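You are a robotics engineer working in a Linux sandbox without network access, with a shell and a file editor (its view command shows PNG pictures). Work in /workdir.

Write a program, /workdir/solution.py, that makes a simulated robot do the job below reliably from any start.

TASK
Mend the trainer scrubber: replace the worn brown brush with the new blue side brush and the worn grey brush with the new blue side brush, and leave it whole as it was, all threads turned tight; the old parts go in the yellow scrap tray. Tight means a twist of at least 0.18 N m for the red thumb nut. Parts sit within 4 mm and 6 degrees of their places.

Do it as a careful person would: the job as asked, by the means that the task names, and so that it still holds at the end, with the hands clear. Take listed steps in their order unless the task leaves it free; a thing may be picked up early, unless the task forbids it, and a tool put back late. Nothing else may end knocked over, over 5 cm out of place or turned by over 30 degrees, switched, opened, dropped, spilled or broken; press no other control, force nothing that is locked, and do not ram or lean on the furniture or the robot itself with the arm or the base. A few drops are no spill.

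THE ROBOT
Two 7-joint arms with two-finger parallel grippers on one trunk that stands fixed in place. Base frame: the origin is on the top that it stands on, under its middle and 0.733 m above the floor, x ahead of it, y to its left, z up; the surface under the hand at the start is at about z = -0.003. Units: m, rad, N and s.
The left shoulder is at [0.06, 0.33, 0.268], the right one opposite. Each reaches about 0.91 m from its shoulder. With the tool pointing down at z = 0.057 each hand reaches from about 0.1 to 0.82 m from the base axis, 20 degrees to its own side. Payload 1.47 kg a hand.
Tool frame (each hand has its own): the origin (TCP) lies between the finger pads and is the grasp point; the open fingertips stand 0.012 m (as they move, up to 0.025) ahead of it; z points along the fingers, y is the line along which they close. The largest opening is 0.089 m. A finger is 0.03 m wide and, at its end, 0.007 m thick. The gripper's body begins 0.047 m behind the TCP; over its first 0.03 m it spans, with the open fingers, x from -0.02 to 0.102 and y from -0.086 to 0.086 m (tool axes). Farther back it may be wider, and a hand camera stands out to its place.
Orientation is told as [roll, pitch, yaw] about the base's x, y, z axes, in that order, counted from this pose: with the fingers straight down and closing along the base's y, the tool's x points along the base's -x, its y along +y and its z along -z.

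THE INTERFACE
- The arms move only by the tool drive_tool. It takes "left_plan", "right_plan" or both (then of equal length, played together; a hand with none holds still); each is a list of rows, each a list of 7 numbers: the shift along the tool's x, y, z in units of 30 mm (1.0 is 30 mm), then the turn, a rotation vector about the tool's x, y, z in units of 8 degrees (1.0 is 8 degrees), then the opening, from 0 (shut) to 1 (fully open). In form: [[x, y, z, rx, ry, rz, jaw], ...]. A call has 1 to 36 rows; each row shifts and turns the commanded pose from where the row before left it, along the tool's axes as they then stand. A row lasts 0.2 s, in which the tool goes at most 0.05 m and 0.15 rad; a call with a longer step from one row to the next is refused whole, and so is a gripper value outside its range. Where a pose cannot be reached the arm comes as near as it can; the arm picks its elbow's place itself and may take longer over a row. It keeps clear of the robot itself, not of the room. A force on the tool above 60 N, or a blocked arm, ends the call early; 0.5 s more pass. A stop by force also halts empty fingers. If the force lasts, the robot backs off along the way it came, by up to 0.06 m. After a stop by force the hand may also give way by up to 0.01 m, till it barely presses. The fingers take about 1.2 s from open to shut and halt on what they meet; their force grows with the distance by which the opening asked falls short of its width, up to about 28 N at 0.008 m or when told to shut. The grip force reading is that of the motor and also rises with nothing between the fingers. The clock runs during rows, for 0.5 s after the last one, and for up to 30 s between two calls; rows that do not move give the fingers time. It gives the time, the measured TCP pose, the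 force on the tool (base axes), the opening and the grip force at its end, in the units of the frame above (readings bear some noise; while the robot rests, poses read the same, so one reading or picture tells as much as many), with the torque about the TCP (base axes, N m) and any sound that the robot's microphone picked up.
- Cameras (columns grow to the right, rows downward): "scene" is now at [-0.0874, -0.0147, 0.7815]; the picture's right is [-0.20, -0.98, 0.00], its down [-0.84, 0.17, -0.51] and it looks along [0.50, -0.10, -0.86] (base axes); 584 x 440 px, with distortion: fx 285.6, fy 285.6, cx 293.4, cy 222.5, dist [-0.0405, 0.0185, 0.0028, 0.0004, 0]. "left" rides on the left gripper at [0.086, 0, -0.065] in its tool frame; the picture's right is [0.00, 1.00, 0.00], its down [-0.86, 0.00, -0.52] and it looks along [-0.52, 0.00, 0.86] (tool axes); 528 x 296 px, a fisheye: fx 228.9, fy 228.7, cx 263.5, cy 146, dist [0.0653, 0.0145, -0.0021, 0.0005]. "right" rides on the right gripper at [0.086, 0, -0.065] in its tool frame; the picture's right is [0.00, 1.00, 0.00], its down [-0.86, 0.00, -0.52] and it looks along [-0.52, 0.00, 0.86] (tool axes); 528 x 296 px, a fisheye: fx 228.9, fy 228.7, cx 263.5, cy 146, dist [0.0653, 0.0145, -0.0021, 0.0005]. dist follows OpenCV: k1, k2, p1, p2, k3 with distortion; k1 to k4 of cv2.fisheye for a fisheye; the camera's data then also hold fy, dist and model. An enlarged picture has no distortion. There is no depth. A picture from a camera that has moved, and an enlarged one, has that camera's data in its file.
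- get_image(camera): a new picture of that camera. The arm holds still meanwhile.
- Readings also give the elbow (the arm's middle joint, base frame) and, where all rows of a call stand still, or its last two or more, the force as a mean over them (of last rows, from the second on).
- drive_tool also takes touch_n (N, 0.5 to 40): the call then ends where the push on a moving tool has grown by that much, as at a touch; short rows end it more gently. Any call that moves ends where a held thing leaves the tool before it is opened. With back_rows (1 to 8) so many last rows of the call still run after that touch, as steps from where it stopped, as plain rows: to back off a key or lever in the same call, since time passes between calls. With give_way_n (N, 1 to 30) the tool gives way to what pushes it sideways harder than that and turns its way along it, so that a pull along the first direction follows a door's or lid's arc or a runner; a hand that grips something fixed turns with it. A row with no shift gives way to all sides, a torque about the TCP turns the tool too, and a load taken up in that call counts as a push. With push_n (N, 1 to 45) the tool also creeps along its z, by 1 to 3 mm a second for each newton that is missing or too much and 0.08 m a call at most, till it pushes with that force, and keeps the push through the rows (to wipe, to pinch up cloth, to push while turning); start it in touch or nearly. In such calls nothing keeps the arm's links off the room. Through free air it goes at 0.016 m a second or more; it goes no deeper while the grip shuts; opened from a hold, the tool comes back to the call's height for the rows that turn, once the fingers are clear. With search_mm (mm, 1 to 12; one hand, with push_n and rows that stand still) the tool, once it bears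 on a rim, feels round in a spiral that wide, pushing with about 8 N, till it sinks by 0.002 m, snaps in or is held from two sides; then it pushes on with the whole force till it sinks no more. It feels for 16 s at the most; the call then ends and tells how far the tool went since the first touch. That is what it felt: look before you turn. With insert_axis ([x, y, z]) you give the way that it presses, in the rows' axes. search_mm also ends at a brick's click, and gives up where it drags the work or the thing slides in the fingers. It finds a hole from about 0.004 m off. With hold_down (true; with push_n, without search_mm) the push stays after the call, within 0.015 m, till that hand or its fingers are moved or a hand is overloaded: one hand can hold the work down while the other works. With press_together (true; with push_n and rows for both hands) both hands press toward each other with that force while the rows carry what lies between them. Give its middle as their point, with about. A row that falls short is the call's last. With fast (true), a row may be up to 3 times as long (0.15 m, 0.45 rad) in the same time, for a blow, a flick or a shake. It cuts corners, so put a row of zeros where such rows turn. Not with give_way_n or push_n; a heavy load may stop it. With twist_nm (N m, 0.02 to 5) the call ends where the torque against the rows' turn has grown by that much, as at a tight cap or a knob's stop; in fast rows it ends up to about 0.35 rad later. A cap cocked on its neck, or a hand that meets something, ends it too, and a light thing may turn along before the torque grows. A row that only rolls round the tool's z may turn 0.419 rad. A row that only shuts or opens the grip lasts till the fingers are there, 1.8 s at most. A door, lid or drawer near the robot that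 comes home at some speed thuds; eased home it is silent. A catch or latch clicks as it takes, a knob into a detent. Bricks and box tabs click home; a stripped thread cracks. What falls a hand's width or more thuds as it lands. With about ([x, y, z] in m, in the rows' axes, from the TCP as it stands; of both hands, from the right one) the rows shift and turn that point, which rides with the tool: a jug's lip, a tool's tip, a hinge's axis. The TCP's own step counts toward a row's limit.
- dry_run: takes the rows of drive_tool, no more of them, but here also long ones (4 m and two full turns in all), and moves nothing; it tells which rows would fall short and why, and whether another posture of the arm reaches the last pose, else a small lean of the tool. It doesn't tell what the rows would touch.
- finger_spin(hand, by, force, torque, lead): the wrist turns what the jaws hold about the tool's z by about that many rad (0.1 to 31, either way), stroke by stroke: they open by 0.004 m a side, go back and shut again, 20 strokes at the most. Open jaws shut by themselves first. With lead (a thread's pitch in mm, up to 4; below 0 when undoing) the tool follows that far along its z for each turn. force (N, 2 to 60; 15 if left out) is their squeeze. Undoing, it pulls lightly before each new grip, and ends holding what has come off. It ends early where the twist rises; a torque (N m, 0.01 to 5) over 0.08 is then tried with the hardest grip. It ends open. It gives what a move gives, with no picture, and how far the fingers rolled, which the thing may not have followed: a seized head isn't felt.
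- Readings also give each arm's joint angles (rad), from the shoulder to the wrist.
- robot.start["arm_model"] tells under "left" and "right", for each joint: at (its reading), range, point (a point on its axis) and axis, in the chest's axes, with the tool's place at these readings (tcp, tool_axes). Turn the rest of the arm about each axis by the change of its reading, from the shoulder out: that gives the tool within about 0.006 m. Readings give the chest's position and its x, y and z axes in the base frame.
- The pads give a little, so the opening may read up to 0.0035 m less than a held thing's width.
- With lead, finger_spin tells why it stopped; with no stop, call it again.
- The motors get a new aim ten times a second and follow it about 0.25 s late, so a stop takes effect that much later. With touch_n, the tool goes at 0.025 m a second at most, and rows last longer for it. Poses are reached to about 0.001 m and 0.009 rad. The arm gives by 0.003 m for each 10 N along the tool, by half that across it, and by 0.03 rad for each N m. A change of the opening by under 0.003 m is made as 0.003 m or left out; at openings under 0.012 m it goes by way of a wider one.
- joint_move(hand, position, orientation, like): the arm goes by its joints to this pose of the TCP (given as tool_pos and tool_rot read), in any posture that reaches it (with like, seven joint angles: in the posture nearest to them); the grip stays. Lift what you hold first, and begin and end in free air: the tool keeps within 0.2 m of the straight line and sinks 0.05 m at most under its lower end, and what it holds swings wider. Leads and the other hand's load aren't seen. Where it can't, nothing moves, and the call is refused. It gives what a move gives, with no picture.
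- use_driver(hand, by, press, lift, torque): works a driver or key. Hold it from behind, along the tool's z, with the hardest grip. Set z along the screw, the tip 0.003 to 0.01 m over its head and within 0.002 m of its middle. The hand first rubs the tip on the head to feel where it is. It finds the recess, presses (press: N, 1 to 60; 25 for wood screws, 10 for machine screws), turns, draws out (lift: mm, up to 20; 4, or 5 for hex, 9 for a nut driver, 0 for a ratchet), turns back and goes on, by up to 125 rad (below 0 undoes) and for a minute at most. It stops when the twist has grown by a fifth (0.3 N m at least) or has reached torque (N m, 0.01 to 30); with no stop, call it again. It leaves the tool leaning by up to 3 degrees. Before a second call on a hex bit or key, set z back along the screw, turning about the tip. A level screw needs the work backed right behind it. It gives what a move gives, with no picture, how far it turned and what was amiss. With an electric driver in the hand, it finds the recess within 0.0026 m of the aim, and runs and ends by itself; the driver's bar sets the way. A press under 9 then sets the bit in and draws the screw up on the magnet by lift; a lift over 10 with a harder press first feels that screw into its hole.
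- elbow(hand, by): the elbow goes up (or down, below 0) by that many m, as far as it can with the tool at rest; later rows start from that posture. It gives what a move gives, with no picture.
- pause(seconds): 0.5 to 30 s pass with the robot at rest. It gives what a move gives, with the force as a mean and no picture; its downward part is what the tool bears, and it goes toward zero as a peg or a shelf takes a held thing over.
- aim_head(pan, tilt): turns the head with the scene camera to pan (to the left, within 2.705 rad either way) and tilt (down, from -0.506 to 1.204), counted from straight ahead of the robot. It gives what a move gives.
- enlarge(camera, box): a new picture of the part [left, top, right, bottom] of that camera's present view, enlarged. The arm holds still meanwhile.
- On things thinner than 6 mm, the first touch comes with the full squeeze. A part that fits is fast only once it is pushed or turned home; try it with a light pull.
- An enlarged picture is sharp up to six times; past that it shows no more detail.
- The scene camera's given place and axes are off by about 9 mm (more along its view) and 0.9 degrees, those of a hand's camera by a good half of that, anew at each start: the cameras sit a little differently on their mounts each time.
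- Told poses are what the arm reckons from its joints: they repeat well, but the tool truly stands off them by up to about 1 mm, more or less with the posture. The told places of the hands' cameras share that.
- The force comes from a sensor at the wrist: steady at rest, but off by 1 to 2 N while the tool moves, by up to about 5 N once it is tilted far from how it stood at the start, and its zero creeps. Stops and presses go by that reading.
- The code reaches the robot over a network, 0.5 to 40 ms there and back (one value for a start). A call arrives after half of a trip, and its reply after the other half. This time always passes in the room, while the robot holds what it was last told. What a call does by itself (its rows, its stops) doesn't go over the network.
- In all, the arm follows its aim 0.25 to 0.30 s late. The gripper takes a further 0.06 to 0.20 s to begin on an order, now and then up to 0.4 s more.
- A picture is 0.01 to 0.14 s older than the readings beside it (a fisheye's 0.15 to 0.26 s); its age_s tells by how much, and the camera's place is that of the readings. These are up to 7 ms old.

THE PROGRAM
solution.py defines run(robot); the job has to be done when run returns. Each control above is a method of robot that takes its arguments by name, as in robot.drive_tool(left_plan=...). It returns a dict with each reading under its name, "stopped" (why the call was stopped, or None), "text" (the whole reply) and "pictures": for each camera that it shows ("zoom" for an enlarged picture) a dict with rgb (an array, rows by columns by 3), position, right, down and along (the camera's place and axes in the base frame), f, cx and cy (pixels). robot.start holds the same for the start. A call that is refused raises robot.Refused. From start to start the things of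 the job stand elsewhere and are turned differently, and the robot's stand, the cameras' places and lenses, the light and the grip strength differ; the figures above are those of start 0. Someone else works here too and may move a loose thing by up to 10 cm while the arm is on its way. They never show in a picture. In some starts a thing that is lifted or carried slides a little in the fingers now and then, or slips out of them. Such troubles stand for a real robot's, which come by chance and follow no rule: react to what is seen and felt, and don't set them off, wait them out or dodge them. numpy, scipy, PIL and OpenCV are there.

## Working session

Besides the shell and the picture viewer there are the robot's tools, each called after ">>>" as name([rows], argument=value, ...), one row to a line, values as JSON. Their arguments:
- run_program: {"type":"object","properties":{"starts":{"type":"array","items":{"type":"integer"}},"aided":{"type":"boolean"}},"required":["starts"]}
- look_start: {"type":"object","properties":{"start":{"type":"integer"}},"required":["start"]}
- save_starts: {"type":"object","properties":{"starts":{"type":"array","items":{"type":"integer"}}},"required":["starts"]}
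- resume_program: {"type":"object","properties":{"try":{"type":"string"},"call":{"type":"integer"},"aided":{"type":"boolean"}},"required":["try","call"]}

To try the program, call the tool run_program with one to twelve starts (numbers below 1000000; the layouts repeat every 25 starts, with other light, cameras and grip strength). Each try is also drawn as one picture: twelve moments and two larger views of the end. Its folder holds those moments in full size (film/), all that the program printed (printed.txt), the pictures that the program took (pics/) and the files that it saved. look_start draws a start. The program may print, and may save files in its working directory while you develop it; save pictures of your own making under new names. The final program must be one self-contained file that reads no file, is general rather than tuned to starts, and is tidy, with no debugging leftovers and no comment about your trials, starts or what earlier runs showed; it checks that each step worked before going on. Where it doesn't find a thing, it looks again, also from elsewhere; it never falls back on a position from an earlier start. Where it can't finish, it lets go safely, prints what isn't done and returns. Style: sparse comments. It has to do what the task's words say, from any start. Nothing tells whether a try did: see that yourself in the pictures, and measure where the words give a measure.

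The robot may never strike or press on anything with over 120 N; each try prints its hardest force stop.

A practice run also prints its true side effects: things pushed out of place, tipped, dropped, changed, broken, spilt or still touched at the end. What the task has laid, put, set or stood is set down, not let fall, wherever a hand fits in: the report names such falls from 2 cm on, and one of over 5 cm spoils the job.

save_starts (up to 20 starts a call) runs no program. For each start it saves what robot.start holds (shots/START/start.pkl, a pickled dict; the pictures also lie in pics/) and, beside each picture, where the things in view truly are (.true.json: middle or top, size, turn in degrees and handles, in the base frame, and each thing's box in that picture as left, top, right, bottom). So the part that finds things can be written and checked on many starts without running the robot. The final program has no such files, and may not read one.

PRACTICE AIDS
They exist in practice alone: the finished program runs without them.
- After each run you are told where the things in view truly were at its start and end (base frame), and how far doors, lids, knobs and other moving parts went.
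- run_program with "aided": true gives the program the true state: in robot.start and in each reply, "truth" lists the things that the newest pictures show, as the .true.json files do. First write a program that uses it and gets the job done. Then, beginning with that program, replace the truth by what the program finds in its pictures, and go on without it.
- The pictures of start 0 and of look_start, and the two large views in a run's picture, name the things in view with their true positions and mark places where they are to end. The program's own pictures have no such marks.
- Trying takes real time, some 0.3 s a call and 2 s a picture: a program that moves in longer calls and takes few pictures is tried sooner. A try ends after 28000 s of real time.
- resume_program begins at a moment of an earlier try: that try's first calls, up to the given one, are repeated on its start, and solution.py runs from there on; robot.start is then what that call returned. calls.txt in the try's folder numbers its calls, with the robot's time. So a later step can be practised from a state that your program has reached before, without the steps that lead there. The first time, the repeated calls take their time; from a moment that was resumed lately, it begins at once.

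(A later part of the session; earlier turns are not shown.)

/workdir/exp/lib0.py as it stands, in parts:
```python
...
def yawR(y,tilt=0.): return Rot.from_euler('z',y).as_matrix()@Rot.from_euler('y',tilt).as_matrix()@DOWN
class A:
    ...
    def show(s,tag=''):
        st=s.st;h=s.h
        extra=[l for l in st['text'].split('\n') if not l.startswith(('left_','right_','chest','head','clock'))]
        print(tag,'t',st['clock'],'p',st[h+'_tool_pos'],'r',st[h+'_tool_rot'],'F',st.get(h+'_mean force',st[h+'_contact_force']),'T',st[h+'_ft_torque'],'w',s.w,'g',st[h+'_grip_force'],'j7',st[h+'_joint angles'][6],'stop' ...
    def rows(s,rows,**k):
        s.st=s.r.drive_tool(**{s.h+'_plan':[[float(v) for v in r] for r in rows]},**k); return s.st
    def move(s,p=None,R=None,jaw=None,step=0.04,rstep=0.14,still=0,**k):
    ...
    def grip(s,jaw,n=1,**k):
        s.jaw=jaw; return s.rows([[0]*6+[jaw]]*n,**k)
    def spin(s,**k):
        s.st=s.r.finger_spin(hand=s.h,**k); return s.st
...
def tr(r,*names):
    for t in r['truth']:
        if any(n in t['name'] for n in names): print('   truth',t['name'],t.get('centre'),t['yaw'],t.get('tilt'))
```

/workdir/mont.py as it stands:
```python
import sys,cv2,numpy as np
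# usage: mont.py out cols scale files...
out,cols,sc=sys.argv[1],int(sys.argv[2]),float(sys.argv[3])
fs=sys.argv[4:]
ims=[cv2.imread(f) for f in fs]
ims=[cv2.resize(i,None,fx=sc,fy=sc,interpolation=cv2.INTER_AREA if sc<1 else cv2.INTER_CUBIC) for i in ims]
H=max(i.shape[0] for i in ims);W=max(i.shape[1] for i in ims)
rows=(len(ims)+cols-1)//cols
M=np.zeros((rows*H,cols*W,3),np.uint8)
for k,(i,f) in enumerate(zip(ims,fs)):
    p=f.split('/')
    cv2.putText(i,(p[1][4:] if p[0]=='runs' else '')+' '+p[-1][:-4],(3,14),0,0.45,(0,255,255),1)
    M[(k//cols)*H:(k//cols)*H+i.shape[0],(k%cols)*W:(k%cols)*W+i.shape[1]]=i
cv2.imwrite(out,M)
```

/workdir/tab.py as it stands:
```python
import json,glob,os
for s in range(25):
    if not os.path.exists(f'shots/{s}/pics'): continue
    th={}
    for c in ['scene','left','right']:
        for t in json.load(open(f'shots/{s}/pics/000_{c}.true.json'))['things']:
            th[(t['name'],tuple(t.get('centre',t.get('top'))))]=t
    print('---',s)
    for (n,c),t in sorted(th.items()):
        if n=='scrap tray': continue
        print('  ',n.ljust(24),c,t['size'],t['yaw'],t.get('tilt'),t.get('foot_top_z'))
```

View /workdir/pics/m.png

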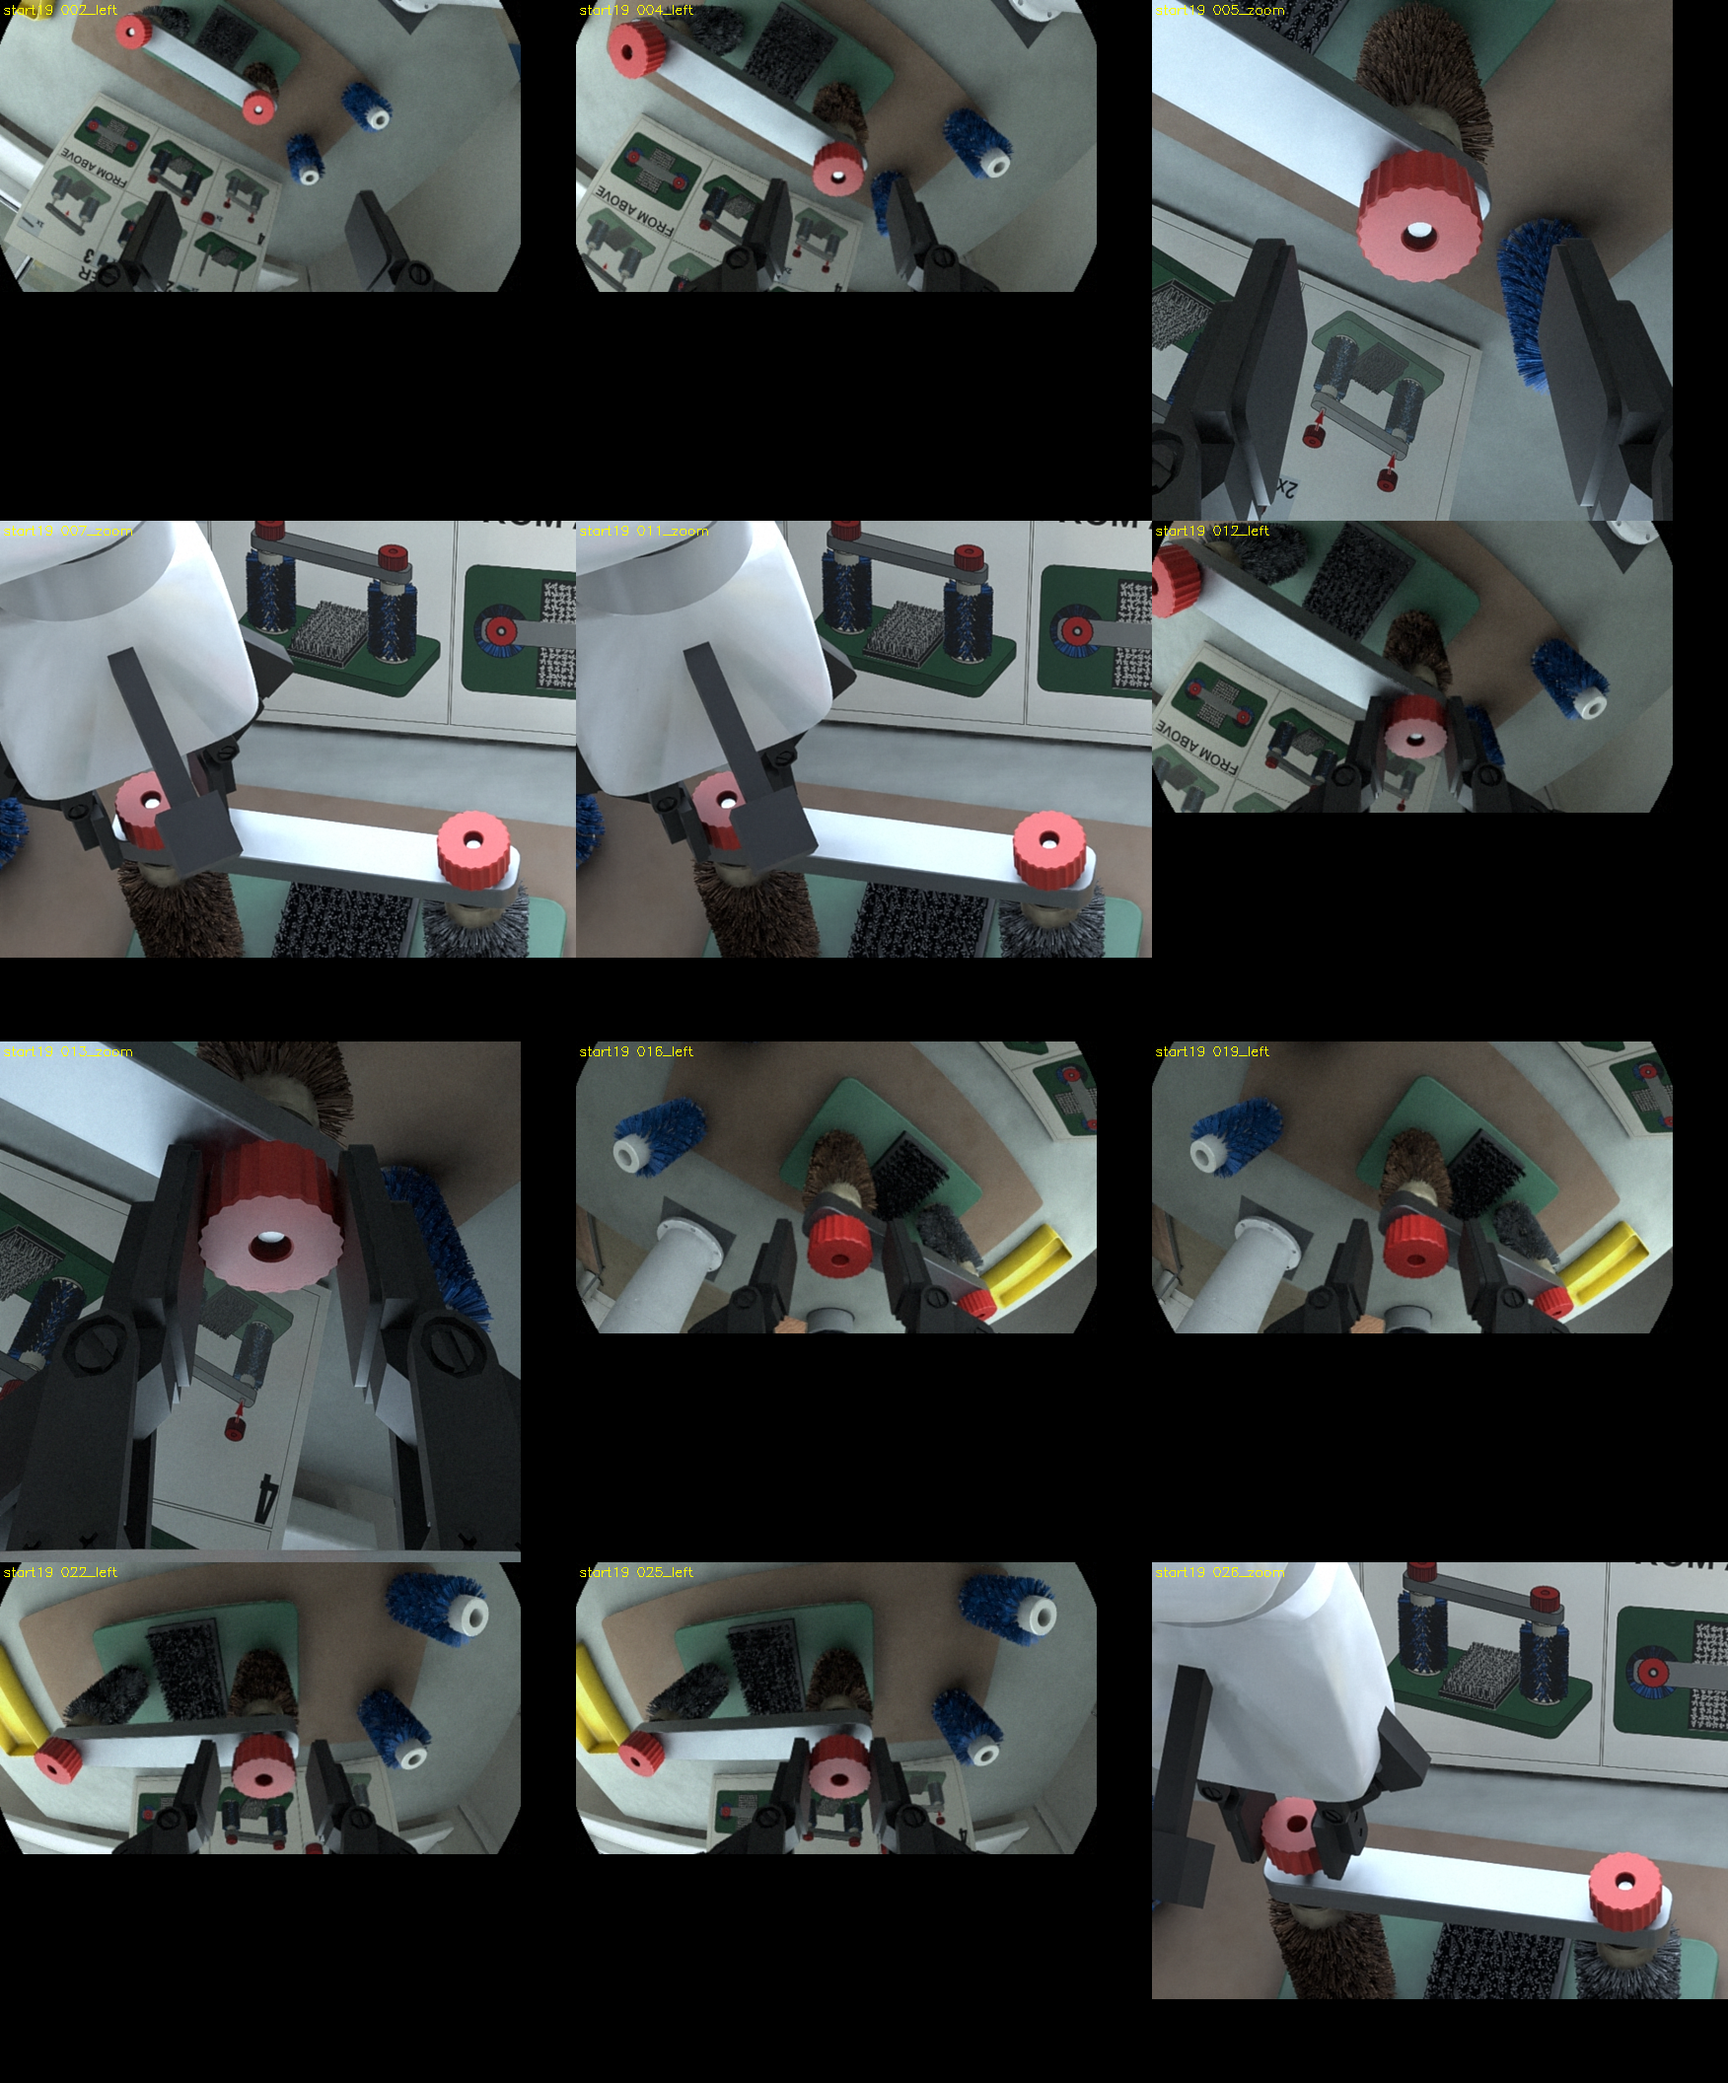

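```bash
cd /workdir && tail -5 runs/005_start19/calls.txt; cat > exp/e2.py <<'E'
def run(robot):
    a=A(robot,'left'); a.show('start')
    t0=time.time()
    p0=a.p.copy()
    a.move(p0+[0,0,0.03],yawR(-0.1)); a.show('up')
    r=robot.enlarge(camera='left',box=[193,130,333,270]); tr(r,'nut')
    a.move(p0+[0.003,0,0.006],yawR(-0.1)); a.show('over')
    a.move(p0+[0.003,0,-0.01],yawR(-0.1),step=0.001,touch_n=3); a.show('touch')
    r=robot.enlarge(camera='left',box=[193,130,333,270]); tr(r,'nut')
    a.grip(0,4,push_n=8,search_mm=5); a.show('search')
    r=robot.enlarge(camera='left',box=[193,130,333,270]); tr(r,'nut')
    print(time.time()-t0)
    a.grip(0,2); a.show('rest')
    for k in range(3):
        try:
            a.rows([[0,0,0.0015*0.4/6.283/0.03,0,0,np.degrees(0.4)/8,0]]*13,twist_nm=0.15); a.show('stroke')
        except robot.Refused as e:
            print(e)
            a.rows([[0,0,0,0,0,np.degrees(0.4)/8,0]]*13,twist_nm=0.15); a.show('stroke')
        r=robot.get_image(camera='left'); tr(r,'nut','base')
        a.rows([[0]*6+[0.48]]+[[0,0,0,0,0,-np.degrees(0.4)/8,0.48]]*13+[[0]*6+[0.48]]*2+[[0]*7]); a.show('back')
        print(time.time()-t0)
    a.spin(by=31,lead=1.5,force=20,torque=0.25); a.show('spin')
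    r=robot.get_image(camera='left'); tr(r,'nut','base')
    print(time.time()-t0)
    a.grip(0,3); a.show('grip')
    a.rows([[0,0,0,0,0,0.1,0]]*20,twist_nm=0.25);a.show('twist')
    a.grip(0,3); a.show('grip')
    p=a.p
    for dz in (1,2,3):
        a.rows([[0,0,-0.05,0,0,0,0]]); a.show('pull')
    r=robot.get_image(camera='left'); tr(r,'nut','base')
    for dz in (1,2,3,4):
        a.rows([[0,0.04,0,0,0,0,0]]); a.show('side')
    r=robot.get_image(camera='left'); tr(r,'nut','base','board')
E
cat exp/lib0.py exp/e2.py > solution.py
```

```text
17 134.7 s finger_spin
18 134.7 s get_image
19 195.0 s finger_spin
20 195.0 s get_image
21 195.0 s enlarge
```

>>> resume_program(try="005_start19", call=21, aided=true)

```text
start 19: the program ran to its end; ended at 306 s after 31 calls; force stops 0; side effects: sc nut1 is still touched; picture: runs/006_start19/film.png
truly, at the start (base frame, m): trainer scrubber base middle [0.35, 0.147, 0.086], turned -92.0 degrees; silver tie bar middle [0.35, 0.147, 0.14], turned -92.0 degrees; blue side brush middle [0.288, 0.376, 0.062], turned -173.0 degrees; blue side brush middle [0.419, 0.356, 0.062], turned -20.0 degrees; red thumb nut middle [0.352, 0.219, 0.156], turned -92.0 degrees; red thumb nut middle [0.348, 0.075, 0.158], turned -102.0 degrees; worn brown brush middle [0.352, 0.219, 0.08], turned -92.0 degrees; worn grey brush middle [0.348, 0.075, 0.08], turned -92.0 degrees; scrap tray top [0.355, -0.239, 0.004], turned -88.0 degrees; scrubber work board middle [0.36, 0.157, 0.006], turned -92.0 degrees; scrubber leaflet middle [0.625, 0.187, 0.132], turned -89.0 degrees
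truly, at the end (base frame, m): trainer scrubber base middle [0.348, 0.15, 0.086], turned -90.0 degrees; silver tie bar middle [0.348, 0.15, 0.14], turned -91.0 degrees; blue side brush middle [0.288, 0.376, 0.062], turned -173.0 degrees; blue side brush middle [0.419, 0.356, 0.062], turned -20.0 degrees; red thumb nut middle [0.348, 0.222, 0.156], turned 82.0 degrees; red thumb nut middle [0.347, 0.078, 0.158], turned -100.0 degrees; worn brown brush middle [0.348, 0.222, 0.08], turned -90.0 degrees; worn grey brush middle [0.347, 0.078, 0.08], turned -90.0 degrees; scrap tray top [0.355, -0.239, 0.004], turned -88.0 degrees; scrubber work board middle [0.36, 0.157, 0.006], turned -92.0 degrees; scrubber leaflet middle [0.625, 0.187, 0.132], turned -89.0 degrees
, 0.2196, 0.1734] r [-0.01, -0.012, 0.77] F [-0.01, -0.02, 0.22] T [-0.02, 0.02, -0.02] w 0.0317 g 22.0 j7 -1.897 stop None ["left joints allow a turn about the tool's z of: [1.92, -5.76]"]
twist t 300.1 p [0.3523, 0.2196, 0.1733] r [-0.009, -0.014, 0.494] F [-0.4, 0.8, 0.6] T [-0.22, -0.01, 0.02] w 0.0317 g 21.7 j7 -2.149 stop None ["left joints allow a turn about the tool's z of: [1.745, -6.109]"]
grip t 301.3 p [0.3523, 0.2196, 0.1733] r [-0.011, -0.014, 0.494] F [-0.18, 0.85, 0.16] T [-0.23, -0.01, 0.01] w 0.0317 g 22.1 j7 -2.149 stop None ["left joints allow a turn about the tool's z of: [1.745, -6.109]"]
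pull t 302.0 p [0.3523, 0.2196, 0.1733] r [-0.011, -0.014, 0.494] F [1.9, -0.1, -5.1] T [-0.26, -0.05, 0.01] w 0.0317 g 21.7 j7 -2.149 stop None ["left joints allow a turn about the tool's z of: [1.745, -6.109]"]
pull t 302.7 p [0.3522, 0.2196, 0.1733] r [-0.009, -0.014, 0.494] F [2.8, -0.8, -7.8] T [-0.2, -0.06, 0.01] w 0.0317 g 22.2 j7 -2.149 stop None ["left joints allow a turn about the tool's z of: [1.745, -6.109]"]
pull t 303.4 p [0.3518, 0.2197, 0.1733] r [-0.009, -0.014, 0.494] F [1.0, -0.5, -10.6] T [-0.21, -0.11, 0.01] w 0.0317 g 22.3 j7 -2.147 stop None ["left joints allow a turn about the tool's z of: [1.745, -6.109]"]
   truth trainer scrubber base [0.349, 0.148, 0.086] -91.0 0
   truth red thumb nut [0.351, 0.22, 0.156] 82.0 0
   truth red thumb nut [0.348, 0.076, 0.158] -101.0 0
side t 304.2 p [0.3508, 0.2201, 0.1734] r [-0.007, -0.014, 0.492] F [0.7, -3.4, -13.7] T [-0.18, -0.08, -0.01] w 0.0317 g 21.4 j7 -2.147 stop None ["left joints allow a turn about the tool's z of: [1.745, -6.109]"]
side t 304.9 p [0.35, 0.2202, 0.1732] r [-0.007, -0.014, 0.492] F [0.2, -3.2, -13.7] T [-0.23, -0.05, -0.02] w 0.0317 g 22.2 j7 -2.147 stop None ["left joints allow a turn about the tool's z of: [1.745, -6.109]"]
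side t 305.6 p [0.35, 0.2212, 0.1734] r [-0.007, -0.014, 0.492] F [0.1, -4.7, -13.7] T [-0.2, -0.07, -0.03] w 0.0317 g 22.4 j7 -2.15 stop None ["left joints allow a turn about the tool's z of: [1.745, -6.109]"]
side t 306.4 p [0.3492, 0.222, 0.1735] r [-0.007, -0.014, 0.492] F [0.5, -4.2, -13.9] T [-0.21, -0.06, -0.02] w 0.0317 g 22.2 j7 -2.149 stop None ["left joints allow a turn about the tool's z of: [1.745, -6.109]"]
   truth trainer scrubber base [0.348, 0.15, 0.086] -90.0 0
   truth red thumb nut [0.348, 0.222, 0.156] 82.0 0
   truth red thumb nut [0.347, 0.078, 0.158] -100.0 0
   truth scrubber work board [0.36, 0.157, 0.006] -92.0 0
```

```bash
cd /workdir; d=$(ls -d runs/* | tail -1); echo $d; cat $d/printed.txt | sed 's/"left joints allow[^"]*"//' | head -24; python3 mont.py pics/m.png 3 0.8 $(ls $d/pics/*zoom.png | tail -n 3)
```

```text
runs/006_start19
start t 195.0 p [0.3522, 0.2198, 0.1867] r [-0.003, 0.002, -0.101] F [0.1, 0.1, -0.1] T [0.0, 0.03, -0.01] w 0.0317 g 21.6 j7 2.948 stop None ['6.27 times; it has an f, cx and cy of its own']
up t 195.8 p [0.3528, 0.2197, 0.2173] r [-0.003, 0.0, -0.099] F [-0.1, 0.3, 0.0] T [-0.04, -0.03, -0.02] w 0.0317 g 21.8 j7 2.932 stop None []
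   truth red thumb nut [0.352, 0.22, 0.199] 45.0 0
   truth red thumb nut [0.348, 0.075, 0.158] -102.0 0
over t 196.5 p [0.3546, 0.2202, 0.1919] r [0.004, 0.002, -0.101] F [-0.1, 0.2, -0.3] T [-0.03, -0.01, -0.01] w 0.0317 g 21.9 j7 2.934 stop None []
touch t 198.6 p [0.3551, 0.2194, 0.1873] r [0.002, 0.0, -0.1] F [-0.3, 0.3, 0.9] T [-0.05, -0.01, -0.01] w 0.0317 g 22.1 j7 2.934 stop stopped in row 8 (left hand): the force on the tool changed by as much as was asked; the commanded pose now lies on the row's line, as far along as the tool got [, "stopped in row 8 (left hand): the force on the tool changed by as much as was asked; the commanded pose now lies on the row's line, as far along as the tool got"]
   truth red thumb nut [0.355, 0.219, 0.169] 45.0 1
   truth red thumb nut [0.348, 0.075, 0.158] -102.0 0
search t 202.7 p [0.3519, 0.2197, 0.1818] r [-0.002, 0.002, -0.101] F [-1.07, -0.02, 6.57] T [-0.01, -0.04, -0.02] w 0.0317 g 22.0 j7 2.929 stop stopped in row 4 (left hand): it sank and bears again, or is held from two sides; the commanded pose is now the measured one [, 'the left tool went since the first touch: [-0.0035, 0.0002, -0.0055]', 'stopped in row 4 (left hand): it sank and bears again, or is held from two sides; the commanded pose is now the measured one']
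   truth red thumb nut [0.352, 0.219, 0.164] 45.0 0
   truth red thumb nut [0.348, 0.076, 0.158] -102.0 0
13.375497817993164
rest t 203.6 p [0.3519, 0.2197, 0.1818] r [-0.002, 0.002, -0.101] F [0.16, 0.13, 0.23] T [0.03, -0.03, -0.02] w 0.0317 g 21.7 j7 2.929 stop None []
stroke t 207.1 p [0.3519, 0.2193, 0.1809] r [-0.003, 0.003, 0.978] F [0.3, -3.2, 0.3] T [-0.07, -0.03, 0.01] w 0.0317 g 21.9 j7 -1.731 stop None []
   truth trainer scrubber base [0.35, 0.148, 0.086] -92.0 0
   truth red thumb nut [0.352, 0.219, 0.163] 106.0 0
   truth red thumb nut [0.348, 0.076, 0.158] -102.0 0
back t 212.0 p [0.3516, 0.2198, 0.1809] r [-0.004, -0.002, -0.1] F [0.23, 0.33, 0.15] T [0.05, 0.02, -0.03] w 0.0317 g 21.6 j7 2.939 stop None []
27.435425281524658
stroke t 215.1 p [0.352, 0.219, 0.1797] r [-0.004, 0.005, 0.977] F [-0.1, -2.2, 2.8] T [-0.09, -0.15, 0.01] w 0.0317 g 21.4 j7 -1.726 stop None []
   truth trainer scrubber base [0.35, 0.148, 0.086] -92.0 0
   truth red thumb nut [0.352, 0.219, 0.162] 167.0 0
   truth red thumb nut [0.348, 0.076, 0.158] -102.0 0
back t 220.2 p [0.3519, 0.2198, 0.179] r [-0.003, 0.0, -0.1] F [-0.01, -0.37, 0.25] T [-0.01, 0.09, 0.02] w 0.0317 g 21.4 j7 2.943 stop None []
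```

View /workdir/pics/m.png

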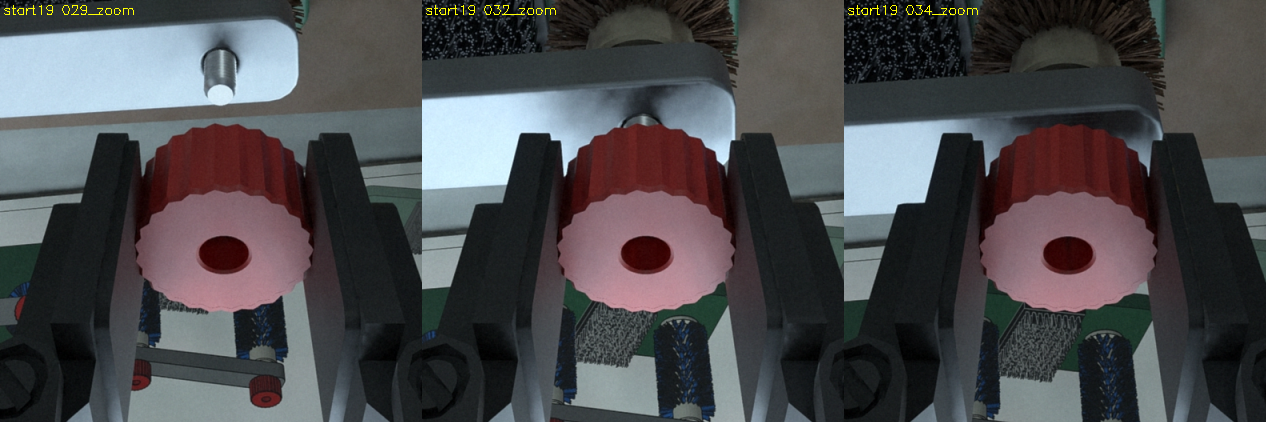

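```bash
cd /workdir; d=$(ls -d runs/* | tail -1); cat $d/printed.txt | sed 's/"left joints allow[^"]*"//' | sed -n 25,40p
```

```text
39.18436026573181
stroke t 223.3 p [0.352, 0.2192, 0.1782] r [-0.004, 0.003, 0.972] F [0.1, -3.2, 0.4] T [-0.06, -0.17, 0.02] w 0.0317 g 22.1 j7 -1.73 stop None []
   truth trainer scrubber base [0.35, 0.148, 0.086] -91.0 0
   truth red thumb nut [0.352, 0.22, 0.161] -132.0 0
   truth red thumb nut [0.348, 0.076, 0.158] -101.0 0
back t 228.2 p [0.3521, 0.2196, 0.1778] r [0.0, 0.002, -0.098] F [-0.19, -0.09, 0.29] T [-0.02, -0.02, 0.0] w 0.0317 g 21.8 j7 2.946 stop None []
51.305726766586304
spin t 293.9 p [0.3522, 0.2197, 0.1734] r [-0.01, -0.012, 0.77] F [0.02, 0.04, 0.11] T [-0.02, 0.01, -0.02] w 0.048 g 0.0 j7 -1.897 stop None ['fingers rolled: 21.118', 'strokes: 7']
   truth trainer scrubber base [0.35, 0.148, 0.086] -91.0 0
   truth red thumb nut [0.352, 0.22, 0.156] 98.0 0
   truth red thumb nut [0.348, 0.076, 0.158] -102.0 0
133.48478841781616
grip t 295.6 p [0.3522, 0.2196, 0.1734] r [-0.01, -0.012, 0.77] F [-0.01, -0.02, 0.22] T [-0.02, 0.02, -0.02] w 0.0317 g 22.0 j7 -1.897 stop None []
twist t 300.1 p [0.3523, 0.2196, 0.1733] r [-0.009, -0.014, 0.494] F [-0.4, 0.8, 0.6] T [-0.22, -0.01, 0.02] w 0.0317 g 21.7 j7 -2.149 stop None []
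grip t 301.3 p [0.3523, 0.2196, 0.1733] r [-0.011, -0.014, 0.494] F [-0.18, 0.85, 0.16] T [-0.23, -0.01, 0.01] w 0.0317 g 22.1 j7 -2.149 stop None []
pull t 302.0 p [0.3523, 0.2196, 0.1733] r [-0.011, -0.014, 0.494] F [1.9, -0.1, -5.1] T [-0.26, -0.05, 0.01] w 0.0317 g 21.7 j7 -2.149 stop None []
```

```bash
cd /workdir && tail -22 runs/006_start19/calls.txt | tr '\n' ';'; cat > exp/lib1.py <<'E'
import numpy as np, cv2, time
from scipy.spatial.transform import Rotation as Rot
np.set_printoptions(precision=4,suppress=True,linewidth=160)
DOWN=np.diag([-1.,1,-1])
_f=open('log.txt','w')
def log(*a): print(*a,file=_f,flush=True)
def yawR(y,tilt=0.): return Rot.from_euler('z',y).as_matrix()@Rot.from_euler('y',tilt).as_matrix()@DOWN
class A:
    def __init__(s,robot,h):
        s.r=robot;s.h=h;s.st=robot.start
        if h+'_tool_pos' not in s.st: s.st=robot.pause(seconds=0.5)
        s.jaw=1.0 if s.st[h+'_grip_force']<5 else 0.0
        if s.jaw: s.jaw=min(1,s.w/0.0888)
        s.sync()
    def sync(s): s.cp,s.cR=s.p,s.R
    @property
    def p(s): return np.array(s.st[s.h+'_tool_pos'])
    @property
    def R(s): return Rot.from_euler('xyz',s.st[s.h+'_tool_rot']).as_matrix()@DOWN
    @property
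    def w(s): return s.st[s.h+'_gripper_width']
    @property
    def q(s): return np.array(s.st[s.h+'_joint angles'])
    @property
    def F(s): return np.array(s.st.get(s.h+'_mean force',s.st[s.h+'_contact_force']))
    def show(s,tag=''):
        st=s.st;h=s.h
        extra=[l for l in st['text'].split('\n') if not l.startswith(('left_','right_','chest','head','clock','stopped')) and 'joints allow' not in l]
        log(tag,'t',st['clock'],'p',st[h+'_tool_pos'],'r',st[h+'_tool_rot'],'F',s.F,'T',st[h+'_ft_torque'],'w',s.w,'g',st[h+'_grip_force'],'j7',st[h+'_joint angles'][6],(st['stopped'] or '')[:70],extra or '')
    def rows(s,rows,**k):
        s.st=s.r.drive_tool(**{s.h+'_plan':[[float(v) for v in r] for r in rows]},**k)
        for r in rows:
            s.cp=s.cp+s.cR@np.array(r[:3])*0.03; s.cR=s.cR@Rot.from_rotvec(np.radians(8*np.array(r[3:6]))).as_matrix()
        s.jaw=rows[-1][6]
        if s.st['stopped'] or 'push_n' in k or 'give_way_n' in k: s.sync()
        return s.st
    def move(s,p=None,R=None,jaw=None,step=0.04,rstep=0.14,still=0,**k):
        p0,R0=s.cp,s.cR
        p=p0 if p is None else np.array(p,float); R=R0 if R is None else R
        if jaw is not None: s.jaw=jaw
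        rv=Rot.from_matrix(R0.T@R).as_rotvec()
        n=int(max(1,np.ceil(np.linalg.norm(p-p0)/step),np.ceil(np.linalg.norm(rv)/rstep)))
        rows=[]
        for i in range(n):
            Ri=R0@Rot.from_rotvec(rv*i/n).as_matrix()
            rows.append(list(Ri.T@(p-p0)/n/0.03)+list(np.degrees(rv)/n/8)+[s.jaw])
        rows+=[[0]*6+[s.jaw]]*still
        for i in range(0,len(rows),36):
            s.rows(rows[i:i+36],**k)
            if s.st['stopped']: break
        return s.st
    def roll(s,ang,dz=0,step=0.41,**k):
        n=int(np.ceil(abs(ang)/step))
        return s.rows([[0,0,dz/n/0.03,0,0,np.degrees(ang/n)/8,s.jaw]]*n,**k)
    def grip(s,jaw,n=1,**k):
        s.jaw=jaw; return s.rows([[0]*6+[jaw]]*n,**k)
    def spin(s,**k):
        s.st=s.r.finger_spin(hand=s.h,**k); s.sync(); return s.st
def things(r,name): return [t for t in r['truth'] if t['name']==name]
def tr(r,*names):
    for t in r['truth']:
        if any(n in t['name'] for n in names): log('   truth',t['name'],t.get('centre'),t['yaw'],t.get('tilt'))
E
cat > exp/e3.py <<'E'
def unscrew(robot,a,c):
    a.move([c[0],c[1],0.1755]); a.roll(a.q[6]+2.75); a.show('wound')
    for k in range(8):
        a.grip(0)
        a.roll(-5.5,-0.0011); a.show('stroke')
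        if k>=5:
            a.rows([[0,0,-0.002/0.03,0,0,0,0]]+[[0]*7]*2); a.show('pull')
            if a.F[2]>-2.5: break
            a.rows([[0,0,0.002/0.03,0,0,0,0]])
        a.grip(0.48); a.roll(5.5)
    a.move(a.cp+[0,0,0.04]); a.show('off')
def run(robot):
    a=A(robot,'left'); a.show('start')
    a.grip(0.48); a.roll(-3); a.grip(0)
    a.roll(2.5,step=0.1,twist_nm=0.08); a.show('tw')
    a.grip(0,2); a.show('rest')
    for i in range(8):
        a.roll(0.04); a.show('inc')
        if abs(a.st['left_ft_torque'][2])>0.3: break
    r=robot.get_image(camera='left'); tr(r,'nut','base')
    a.grip(0.48)
    nuts=sorted(things(r,'red thumb nut'),key=lambda t:-t['centre'][1])
    for i,n in enumerate(nuts):
        c=np.array(n['centre'])
        if i: a.move(c+[0,0,0.06],yawR(0.3))
        unscrew(robot,a,c)
        a.roll(a.q[6]+1.9)
        a.move([0.3+0.1*i,-0.06,0.22],yawR(0.3))
        a.move([0.3+0.1*i,-0.06,0.05]); a.move([0.3+0.1*i,-0.06,0.03],step=0.002,touch_n=3); a.show('down')
        a.grip(0.6); a.move([0.3+0.1*i,-0.06,0.22])
    r=robot.get_image(camera='scene'); tr(r,'nut','base','bar')
    b=things(r,'silver tie bar')[0]; c=np.array(b['centre'])
    a.move(c+[0,0,0.07],yawR(np.radians(b['yaw']+180))); robot.get_image(camera='left')
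    a.move(c+[0,0,0.012]); a.grip(0,2); a.show('bar')
    robot.get_image(camera='left')
    for i in range(4):
        a.move(a.cp+[0,0,0.01],step=0.004,touch_n=8); a.show('lift')
    r=robot.get_image(camera='left'); tr(r,'base','bar')
    robot.enlarge(camera='left',box=[213,10,313,110])
    robot.enlarge(camera='left',box=[213,195,313,295])
    robot.enlarge(camera='scene',box=[225,175,310,240])
E
cat exp/lib1.py exp/e3.py > solution.py
```

```text
31 207.1 s get_image;32 212.0 s drive_tool;33 215.1 s drive_tool;34 215.1 s get_image;35 220.2 s drive_tool;36 223.3 s drive_tool;37 223.3 s get_image;38 228.2 s drive_tool;39 293.9 s finger_spin;40 293.9 s get_image;41 295.6 s drive_tool;42 300.1 s drive_tool;43 301.3 s drive_tool;44 302.0 s drive_tool;45 302.7 s drive_tool;46 303.4 s drive_tool;47 303.4 s get_image;48 304.2 s drive_tool;49 304.9 s drive_tool;50 305.6 s drive_tool;51 306.4 s drive_tool;52 306.4 s get_image;
```

>>> save_starts(starts=[26,29,30,39,64,48,27,46])

```text
shots/26: start.pkl, pics/000_scene.true.json, pics/000_right.true.json, pics/000_left.true.json
shots/29: start.pkl, pics/000_scene.true.json, pics/000_right.true.json, pics/000_left.true.json
shots/30: start.pkl, pics/000_scene.true.json, pics/000_right.true.json, pics/000_left.true.json
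start 39: the simulator could not run this start; take another
start 64: the simulator could not run this start; take another
start 48: the simulator could not run this start; take another
shots/27: start.pkl, pics/000_scene.true.json, pics/000_right.true.json, pics/000_left.true.json
shots/46: start.pkl, pics/000_scene.true.json, pics/000_right.true.json, pics/000_left.true.json
```

>>> resume_program(try="006_start19", call=41, aided=true)

```text
start 19: the program ran to its end; ended at 463 s after 99 calls; force stops 1, the hardest at 70 N; side effects: none; picture: runs/008_start19/film.png
truly, at the start (base frame, m): trainer scrubber base middle [0.35, 0.147, 0.086], turned -92.0 degrees; silver tie bar middle [0.35, 0.147, 0.14], turned -92.0 degrees; blue side brush middle [0.288, 0.376, 0.062], turned -173.0 degrees; blue side brush middle [0.419, 0.356, 0.062], turned -20.0 degrees; red thumb nut middle [0.352, 0.219, 0.156], turned -92.0 degrees; red thumb nut middle [0.348, 0.075, 0.158], turned -102.0 degrees; worn brown brush middle [0.352, 0.219, 0.08], turned -92.0 degrees; worn grey brush middle [0.348, 0.075, 0.08], turned -92.0 degrees; scrap tray top [0.355, -0.239, 0.004], turned -88.0 degrees; scrubber work board middle [0.36, 0.157, 0.006], turned -92.0 degrees; scrubber leaflet middle [0.625, 0.187, 0.132], turned -89.0 degrees
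truly, at the end (base frame, m): trainer scrubber base middle [0.35, 0.152, 0.086], turned -93.0 degrees; silver tie bar middle [0.35, 0.152, 0.14], turned -93.0 degrees; blue side brush middle [0.288, 0.376, 0.062], turned -173.0 degrees; blue side brush middle [0.419, 0.356, 0.062], turned -20.0 degrees; red thumb nut middle [0.319, 0.027, 0.028], turned -169.0 degrees; red thumb nut middle [0.347, 0.08, 0.158], turned -96.0 degrees; worn brown brush middle [0.354, 0.224, 0.08], turned -93.0 degrees; worn grey brush middle [0.347, 0.08, 0.08], turned -93.0 degrees; scrap tray top [0.355, -0.239, 0.004], turned -88.0 degrees; scrubber work board middle [0.36, 0.157, 0.006], turned -92.0 degrees; yellow scrap tray middle [0.355, -0.239, 0.02], turned -88.0 degrees; scrubber leaflet middle [0.625, 0.187, 0.132], turned -89.0 degrees
```

```bash
cd /workdir; sed -i 's/for s in range(25)/import sys\nfor s in map(int,sys.argv[1:])/' tab.py; python3 tab.py 26 27 29 30 46 | grep -E -- "---|blue|leafl|base"; d=$(ls -d runs/* | tail -1); echo $d; cat $d/log.txt;  python3 mont.py pics/m.png 3 0.9 $(ls $d/pics/*.png | tail -n 6)
```

```text
--- 26
   blue side brush          (0.68, -0.046, 0.056) [0.056, 0.056, 0.101] 118.0 0 [0.005, 0.106]
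   blue side brush          (0.796, 0.169, 0.02) [0.056, 0.056, 0.101] -6.0 90 [-0.014, 0.054]
   scrubber leaflet         (0.561, -0.281, 0.126) [0.42, 0.193, 0.265] -178.0 0 [-0.007, 0.258]
   trainer scrubber base    (0.517, -0.011, 0.08) [0.22, 0.13, 0.149] 180.0 0 [0.005, 0.154]
--- 27
   blue side brush          (0.225, -0.047, 0.054) [0.056, 0.056, 0.101] 11.0 0 [0.004, 0.105]
   blue side brush          (0.315, -0.129, 0.044) [0.056, 0.056, 0.101] 78.0 5 [-0.009, 0.097]
   scrubber leaflet         (0.582, 0.273, 0.124) [0.42, 0.193, 0.265] -3.0 0 [-0.008, 0.257]
   trainer scrubber base    (0.474, -0.005, 0.078) [0.22, 0.13, 0.149] -3.0 0 [0.004, 0.153]
--- 29
   blue side brush          (0.287, -0.056, 0.061) [0.056, 0.056, 0.101] 89.0 0 [0.01, 0.111]
   blue side brush          (0.361, -0.136, 0.025) [0.056, 0.056, 0.101] 175.0 90 [-0.009, 0.06]
   scrubber leaflet         (0.392, 0.33, 0.131) [0.42, 0.193, 0.265] 13.0 0 [-0.002, 0.264]
   trainer scrubber base    (0.499, 0.07, 0.085) [0.22, 0.13, 0.149] 7.0 0 [0.01, 0.159]
--- 30
   blue side brush          (-0.003, -0.171, 0.024) [0.056, 0.056, 0.101] -32.0 90 [-0.01, 0.059]
   blue side brush          (0.411, -0.259, 0.06) [0.056, 0.056, 0.101] 160.0 0 [0.009, 0.11]
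   scrubber leaflet         (0.533, -0.032, 0.13) [0.42, 0.193, 0.265] -39.0 0 [-0.003, 0.263]
   trainer scrubber base    (0.281, -0.183, 0.084) [0.22, 0.13, 0.149] -40.0 0 [0.009, 0.158]
--- 46
   blue side brush          (0.243, -0.095, 0.057) [0.056, 0.056, 0.101] 52.0 0 [0.007, 0.108]
   blue side brush          (0.351, -0.203, 0.022) [0.056, 0.056, 0.101] -2.0 90 [-0.013, 0.056]
   trainer scrubber base    (0.471, -0.031, 0.081) [0.22, 0.13, 0.149] -6.0 0 [0.007, 0.156]
runs/008_start19
start t 295.6 p [0.3521, 0.2197, 0.1734] r [-0.01, -0.012, 0.77] F [-0.01 -0.02  0.22] T [-0.02, 0.02, -0.02] w 0.0317 g 21.9 j7 -1.897  
tw t 303.0 p [0.3525, 0.2196, 0.1736] r [0.003, 0.012, 2.873] F [-0.6 -1.1  1.1] T [0.29, -0.04, -0.11] w 0.0319 g 22.3 j7 0.012 stopped in row 11 (left hand): the torque grew by the amount asked; th 
rest t 303.9 p [0.3525, 0.2196, 0.1736] r [0.003, 0.012, 2.874] F [0.21 0.04 0.63] T [0.02, 0.08, -0.06] w 0.0319 g 22.1 j7 0.014  
inc t 304.6 p [0.3525, 0.2196, 0.1736] r [0.002, 0.012, 2.838] F [1.  0.7 0.6] T [-0.24, 0.08, 0.11] w 0.0319 g 21.4 j7 -0.019  
inc t 305.4 p [0.3525, 0.2195, 0.1736] r [0.002, 0.012, 2.798] F [-0.4 -0.4  0.5] T [-0.28, 0.02, -0.02] w 0.0319 g 21.8 j7 -0.054  
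inc t 306.1 p [0.3525, 0.2195, 0.1735] r [0.0, 0.01, 2.758] F [ 0.3 -0.8  0.3] T [0.47, -0.04, 0.18] w 0.0319 g 21.4 j7 -0.091  
inc t 306.8 p [0.3525, 0.2195, 0.1735] r [0.0, 0.01, 2.723] F [ 0.4 -0.9  0.4] T [0.5, -0.03, 0.2] w 0.0319 g 21.8 j7 -0.12  
inc t 307.5 p [0.3525, 0.2195, 0.1735] r [0.0, 0.012, 2.682] F [-1.2 -0.6  1.1] T [0.36, -0.09, 0.29] w 0.0319 g 21.8 j7 -0.159  
inc t 308.3 p [0.3525, 0.2195, 0.1735] r [0.0, 0.012, 2.643] F [-0.2 -0.2  0.7] T [-0.36, 0.12, 0.17] w 0.0319 g 21.6 j7 -0.195  
inc t 309.0 p [0.3524, 0.2195, 0.1735] r [0.0, 0.012, 2.608] F [ 0.4 -0.9  0.5] T [0.07, 0.08, 0.44] w 0.0319 g 22.1 j7 -0.229  
   truth trainer scrubber base [0.35, 0.148, 0.086] -92.0 0
   truth red thumb nut [0.352, 0.22, 0.156] 32.0 0
   truth red thumb nut [0.348, 0.076, 0.158] -102.0 0
wound t 312.8 p [0.3523, 0.2199, 0.1751] r [-0.009, -0.009, 0.077] F [0.1 0.6 0. ] T [-0.09, 0.01, -0.01] w 0.0427 g 0.0 j7 -2.531  
stroke t 317.8 p [0.3522, 0.2196, 0.1764] r [0.003, -0.014, -0.696] F [ 3.6  0.  -2.5] T [-0.11, 0.27, -0.02] w 0.0319 g 21.8 j7 2.442  
stroke t 326.9 p [0.3522, 0.2196, 0.1782] r [0.002, -0.01, -0.701] F [ 0.  -0.7  0.3] T [-0.01, 0.02, -0.04] w 0.0312 g 21.8 j7 2.443  
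stroke t 335.9 p [0.3523, 0.2193, 0.1793] r [0.003, -0.014, -0.698] F [0.1 0.1 0.2] T [0.05, -0.01, -0.01] w 0.0319 g 21.7 j7 2.445  
stroke t 344.9 p [0.3525, 0.2196, 0.1807] r [0.003, -0.011, -0.697] F [ 0.4 -0.5  0.4] T [0.12, 0.0, -0.04] w 0.0312 g 22.5 j7 2.449  
stroke t 353.7 p [0.3521, 0.2195, 0.1824] r [0.004, -0.012, -0.701] F [-0.2 -0.2  1.2] T [-0.04, 0.01, -0.04] w 0.0319 g 22.1 j7 2.445  
stroke t 362.6 p [0.3523, 0.2197, 0.1839] r [0.004, -0.011, -0.698] F [ 0.2 -0.5  0.7] T [0.03, 0.01, -0.01] w 0.0307 g 22.4 j7 2.449  
pull t 363.8 p [0.3523, 0.2197, 0.1839] r [0.003, -0.01, -0.702] F [ 2.08 -0.99 -4.52] T [-0.02, -0.06, 0.01] w 0.0307 g 22.0 j7 2.447  
stroke t 373.5 p [0.3518, 0.2204, 0.1847] r [0.003, -0.014, -0.703] F [0.3 0.  1.1] T [0.02, 0.04, -0.02] w 0.0319 g 21.5 j7 2.442  
pull t 374.6 p [0.3519, 0.2203, 0.1869] r [0.002, -0.014, -0.701] F [ 0.09 -0.15  0.18] T [0.02, 0.02, -0.02] w 0.0319 g 22.0 j7 2.442  
off t 375.5 p [0.3511, 0.2202, 0.2277] r [0.002, -0.014, -0.701] F [-0.4  0.1 -0.4] T [-0.01, -0.05, -0.02] w 0.0319 g 22.0 j7 2.445  
down t 383.3 p [0.3153, 0.0188, 0.0841] r [-0.007, -0.014, 0.569] F [ 0.1 -0.5  1.2] T [0.11, -0.03, -0.05] w 0.0319 g 22.1 j7 -1.665 stopped in row 2 (left hand): the force on the tool changed by as much ['stops so far: 1, the hardest at 70 N']
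wound t 389.6 p [0.3228, 0.0048, 0.1616] r [0.003, -0.002, -0.504] F [0.3 0.  0.3] T [0.0, 0.05, -0.02] w 0.0533 g 0.2 j7 -2.751  ['stops so far: 1, the hardest at 70 N']
stroke t 394.5 p [0.3233, 0.0052, 0.1632] r [0.0, -0.005, -1.281] F [0.3 0.2 0.3] T [-0.02, 0.05, -0.01] w 0.0 g 17.9 j7 2.721  ['stops so far: 1, the hardest at 70 N']
stroke t 404.1 p [0.3232, 0.0049, 0.1649] r [0.0, 0.0, -1.285] F [-0.2 -0.3  0.3] T [0.05, -0.02, -0.02] w 0.0 g 17.7 j7 2.723  ['stops so far: 1, the hardest at 70 N']
stroke t 413.6 p [0.3232, 0.0053, 0.166] r [0.002, -0.005, -1.283] F [ 0.1 -0.1  0. ] T [0.03, 0.01, -0.02] w 0.0 g 16.3 j7 2.71  ['stops so far: 1, the hardest at 70 N']
stroke t 423.4 p [0.3226, 0.0054, 0.1676] r [0.002, -0.005, -1.281] F [ 0.1 -0.1  0.3] T [0.03, 0.02, -0.02] w 0.0 g 17.9 j7 2.714  ['stops so far: 1, the hardest at 70 N']
stroke t 433.1 p [0.3232, 0.0055, 0.1692] r [0.002, -0.003, -1.281] F [-0.2  0.   0.1] T [0.01, -0.03, -0.03] w 0.0 g 17.2 j7 2.702  ['stops so far: 1, the hardest at 70 N']
stroke t 442.6 p [0.3238, 0.0049, 0.1709] r [-0.004, -0.003, -1.278] F [-0.3  0.1  0.1] T [-0.01, -0.06, -0.02] w 0.0 g 17.5 j7 2.71  ['stops so far: 1, the hardest at 70 N']
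pull t 443.8 p [0.3234, 0.0052, 0.1721] r [-0.003, -0.003, -1.283] F [-0.24  0.18  0.17] T [-0.03, -0.03, -0.02] w 0.0 g 17.1 j7 2.705  ['stops so far: 1, the hardest at 70 N']
off t 445.4 p [0.3234, 0.0054, 0.2124] r [-0.002, -0.002, -1.283] F [-0.1  0.   0.4] T [0.02, -0.03, -0.02] w 0.0 g 17.3 j7 2.786  ['stops so far: 1, the hardest at 70 N']
down t 452.1 p [0.3244, 0.0042, 0.0367] r [0.0, -0.002, 0.316] F [0.1 0.1 0.1] T [0.0, 0.01, -0.02] w 0.0 g 17.1 j7 -2.162 stopped in row 5 (left hand): the force on the tool changed by as much ['stops so far: 1, the hardest at 70 N']
   truth trainer scrubber base [0.35, 0.152, 0.086] -93.0 0
   truth silver tie bar [0.35, 0.152, 0.14] -93.0 0
   truth red thumb nut [0.319, 0.027, 0.028] -169.0 90
   truth red thumb nut [0.347, 0.08, 0.158] -96.0 0
bar t 458.3 p [0.3656, -0.019, 0.0857] r [-0.002, -0.002, 0.398] F [-0.24 -0.28  0.21] T [0.07, -0.05, -0.03] w 0.0 g 17.3 j7 -2.077  ['stops so far: 1, the hardest at 70 N']
lift t 459.4 p [0.3653, -0.0198, 0.0961] r [-0.002, -0.002, 0.398] F [-0.1  0.2  0.1] T [-0.03, -0.02, -0.03] w 0.0 g 17.5 j7 -2.054  ['stops so far: 1, the hardest at 70 N']
lift t 460.6 p [0.365, -0.0195, 0.1061] r [-0.002, -0.002, 0.398] F [0.2 0.1 0.2] T [0.0, 0.03, -0.02] w 0.0 g 17.6 j7 -2.033  ['stops so far: 1, the hardest at 70 N']
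lift t 461.7 p [0.3648, -0.0197, 0.1157] r [-0.002, -0.002, 0.398] F [-0.3 -0.1 -0.4] T [0.03, -0.04, -0.01] w 0.0 g 17.8 j7 -2.014  ['stops so far: 1, the hardest at 70 N']
lift t 462.8 p [0.3658, -0.0195, 0.126] r [-0.003, -0.002, 0.4] F [ 0.1 -0.2 -0.2] T [0.05, 0.01, -0.02] w 0.0 g 17.7 j7 -1.998  ['stops so far: 1, the hardest at 70 N']
   truth trainer scrubber base [0.35, 0.152, 0.086] -93.0 0
   truth silver tie bar [0.35, 0.152, 0.14] -93.0 0
```

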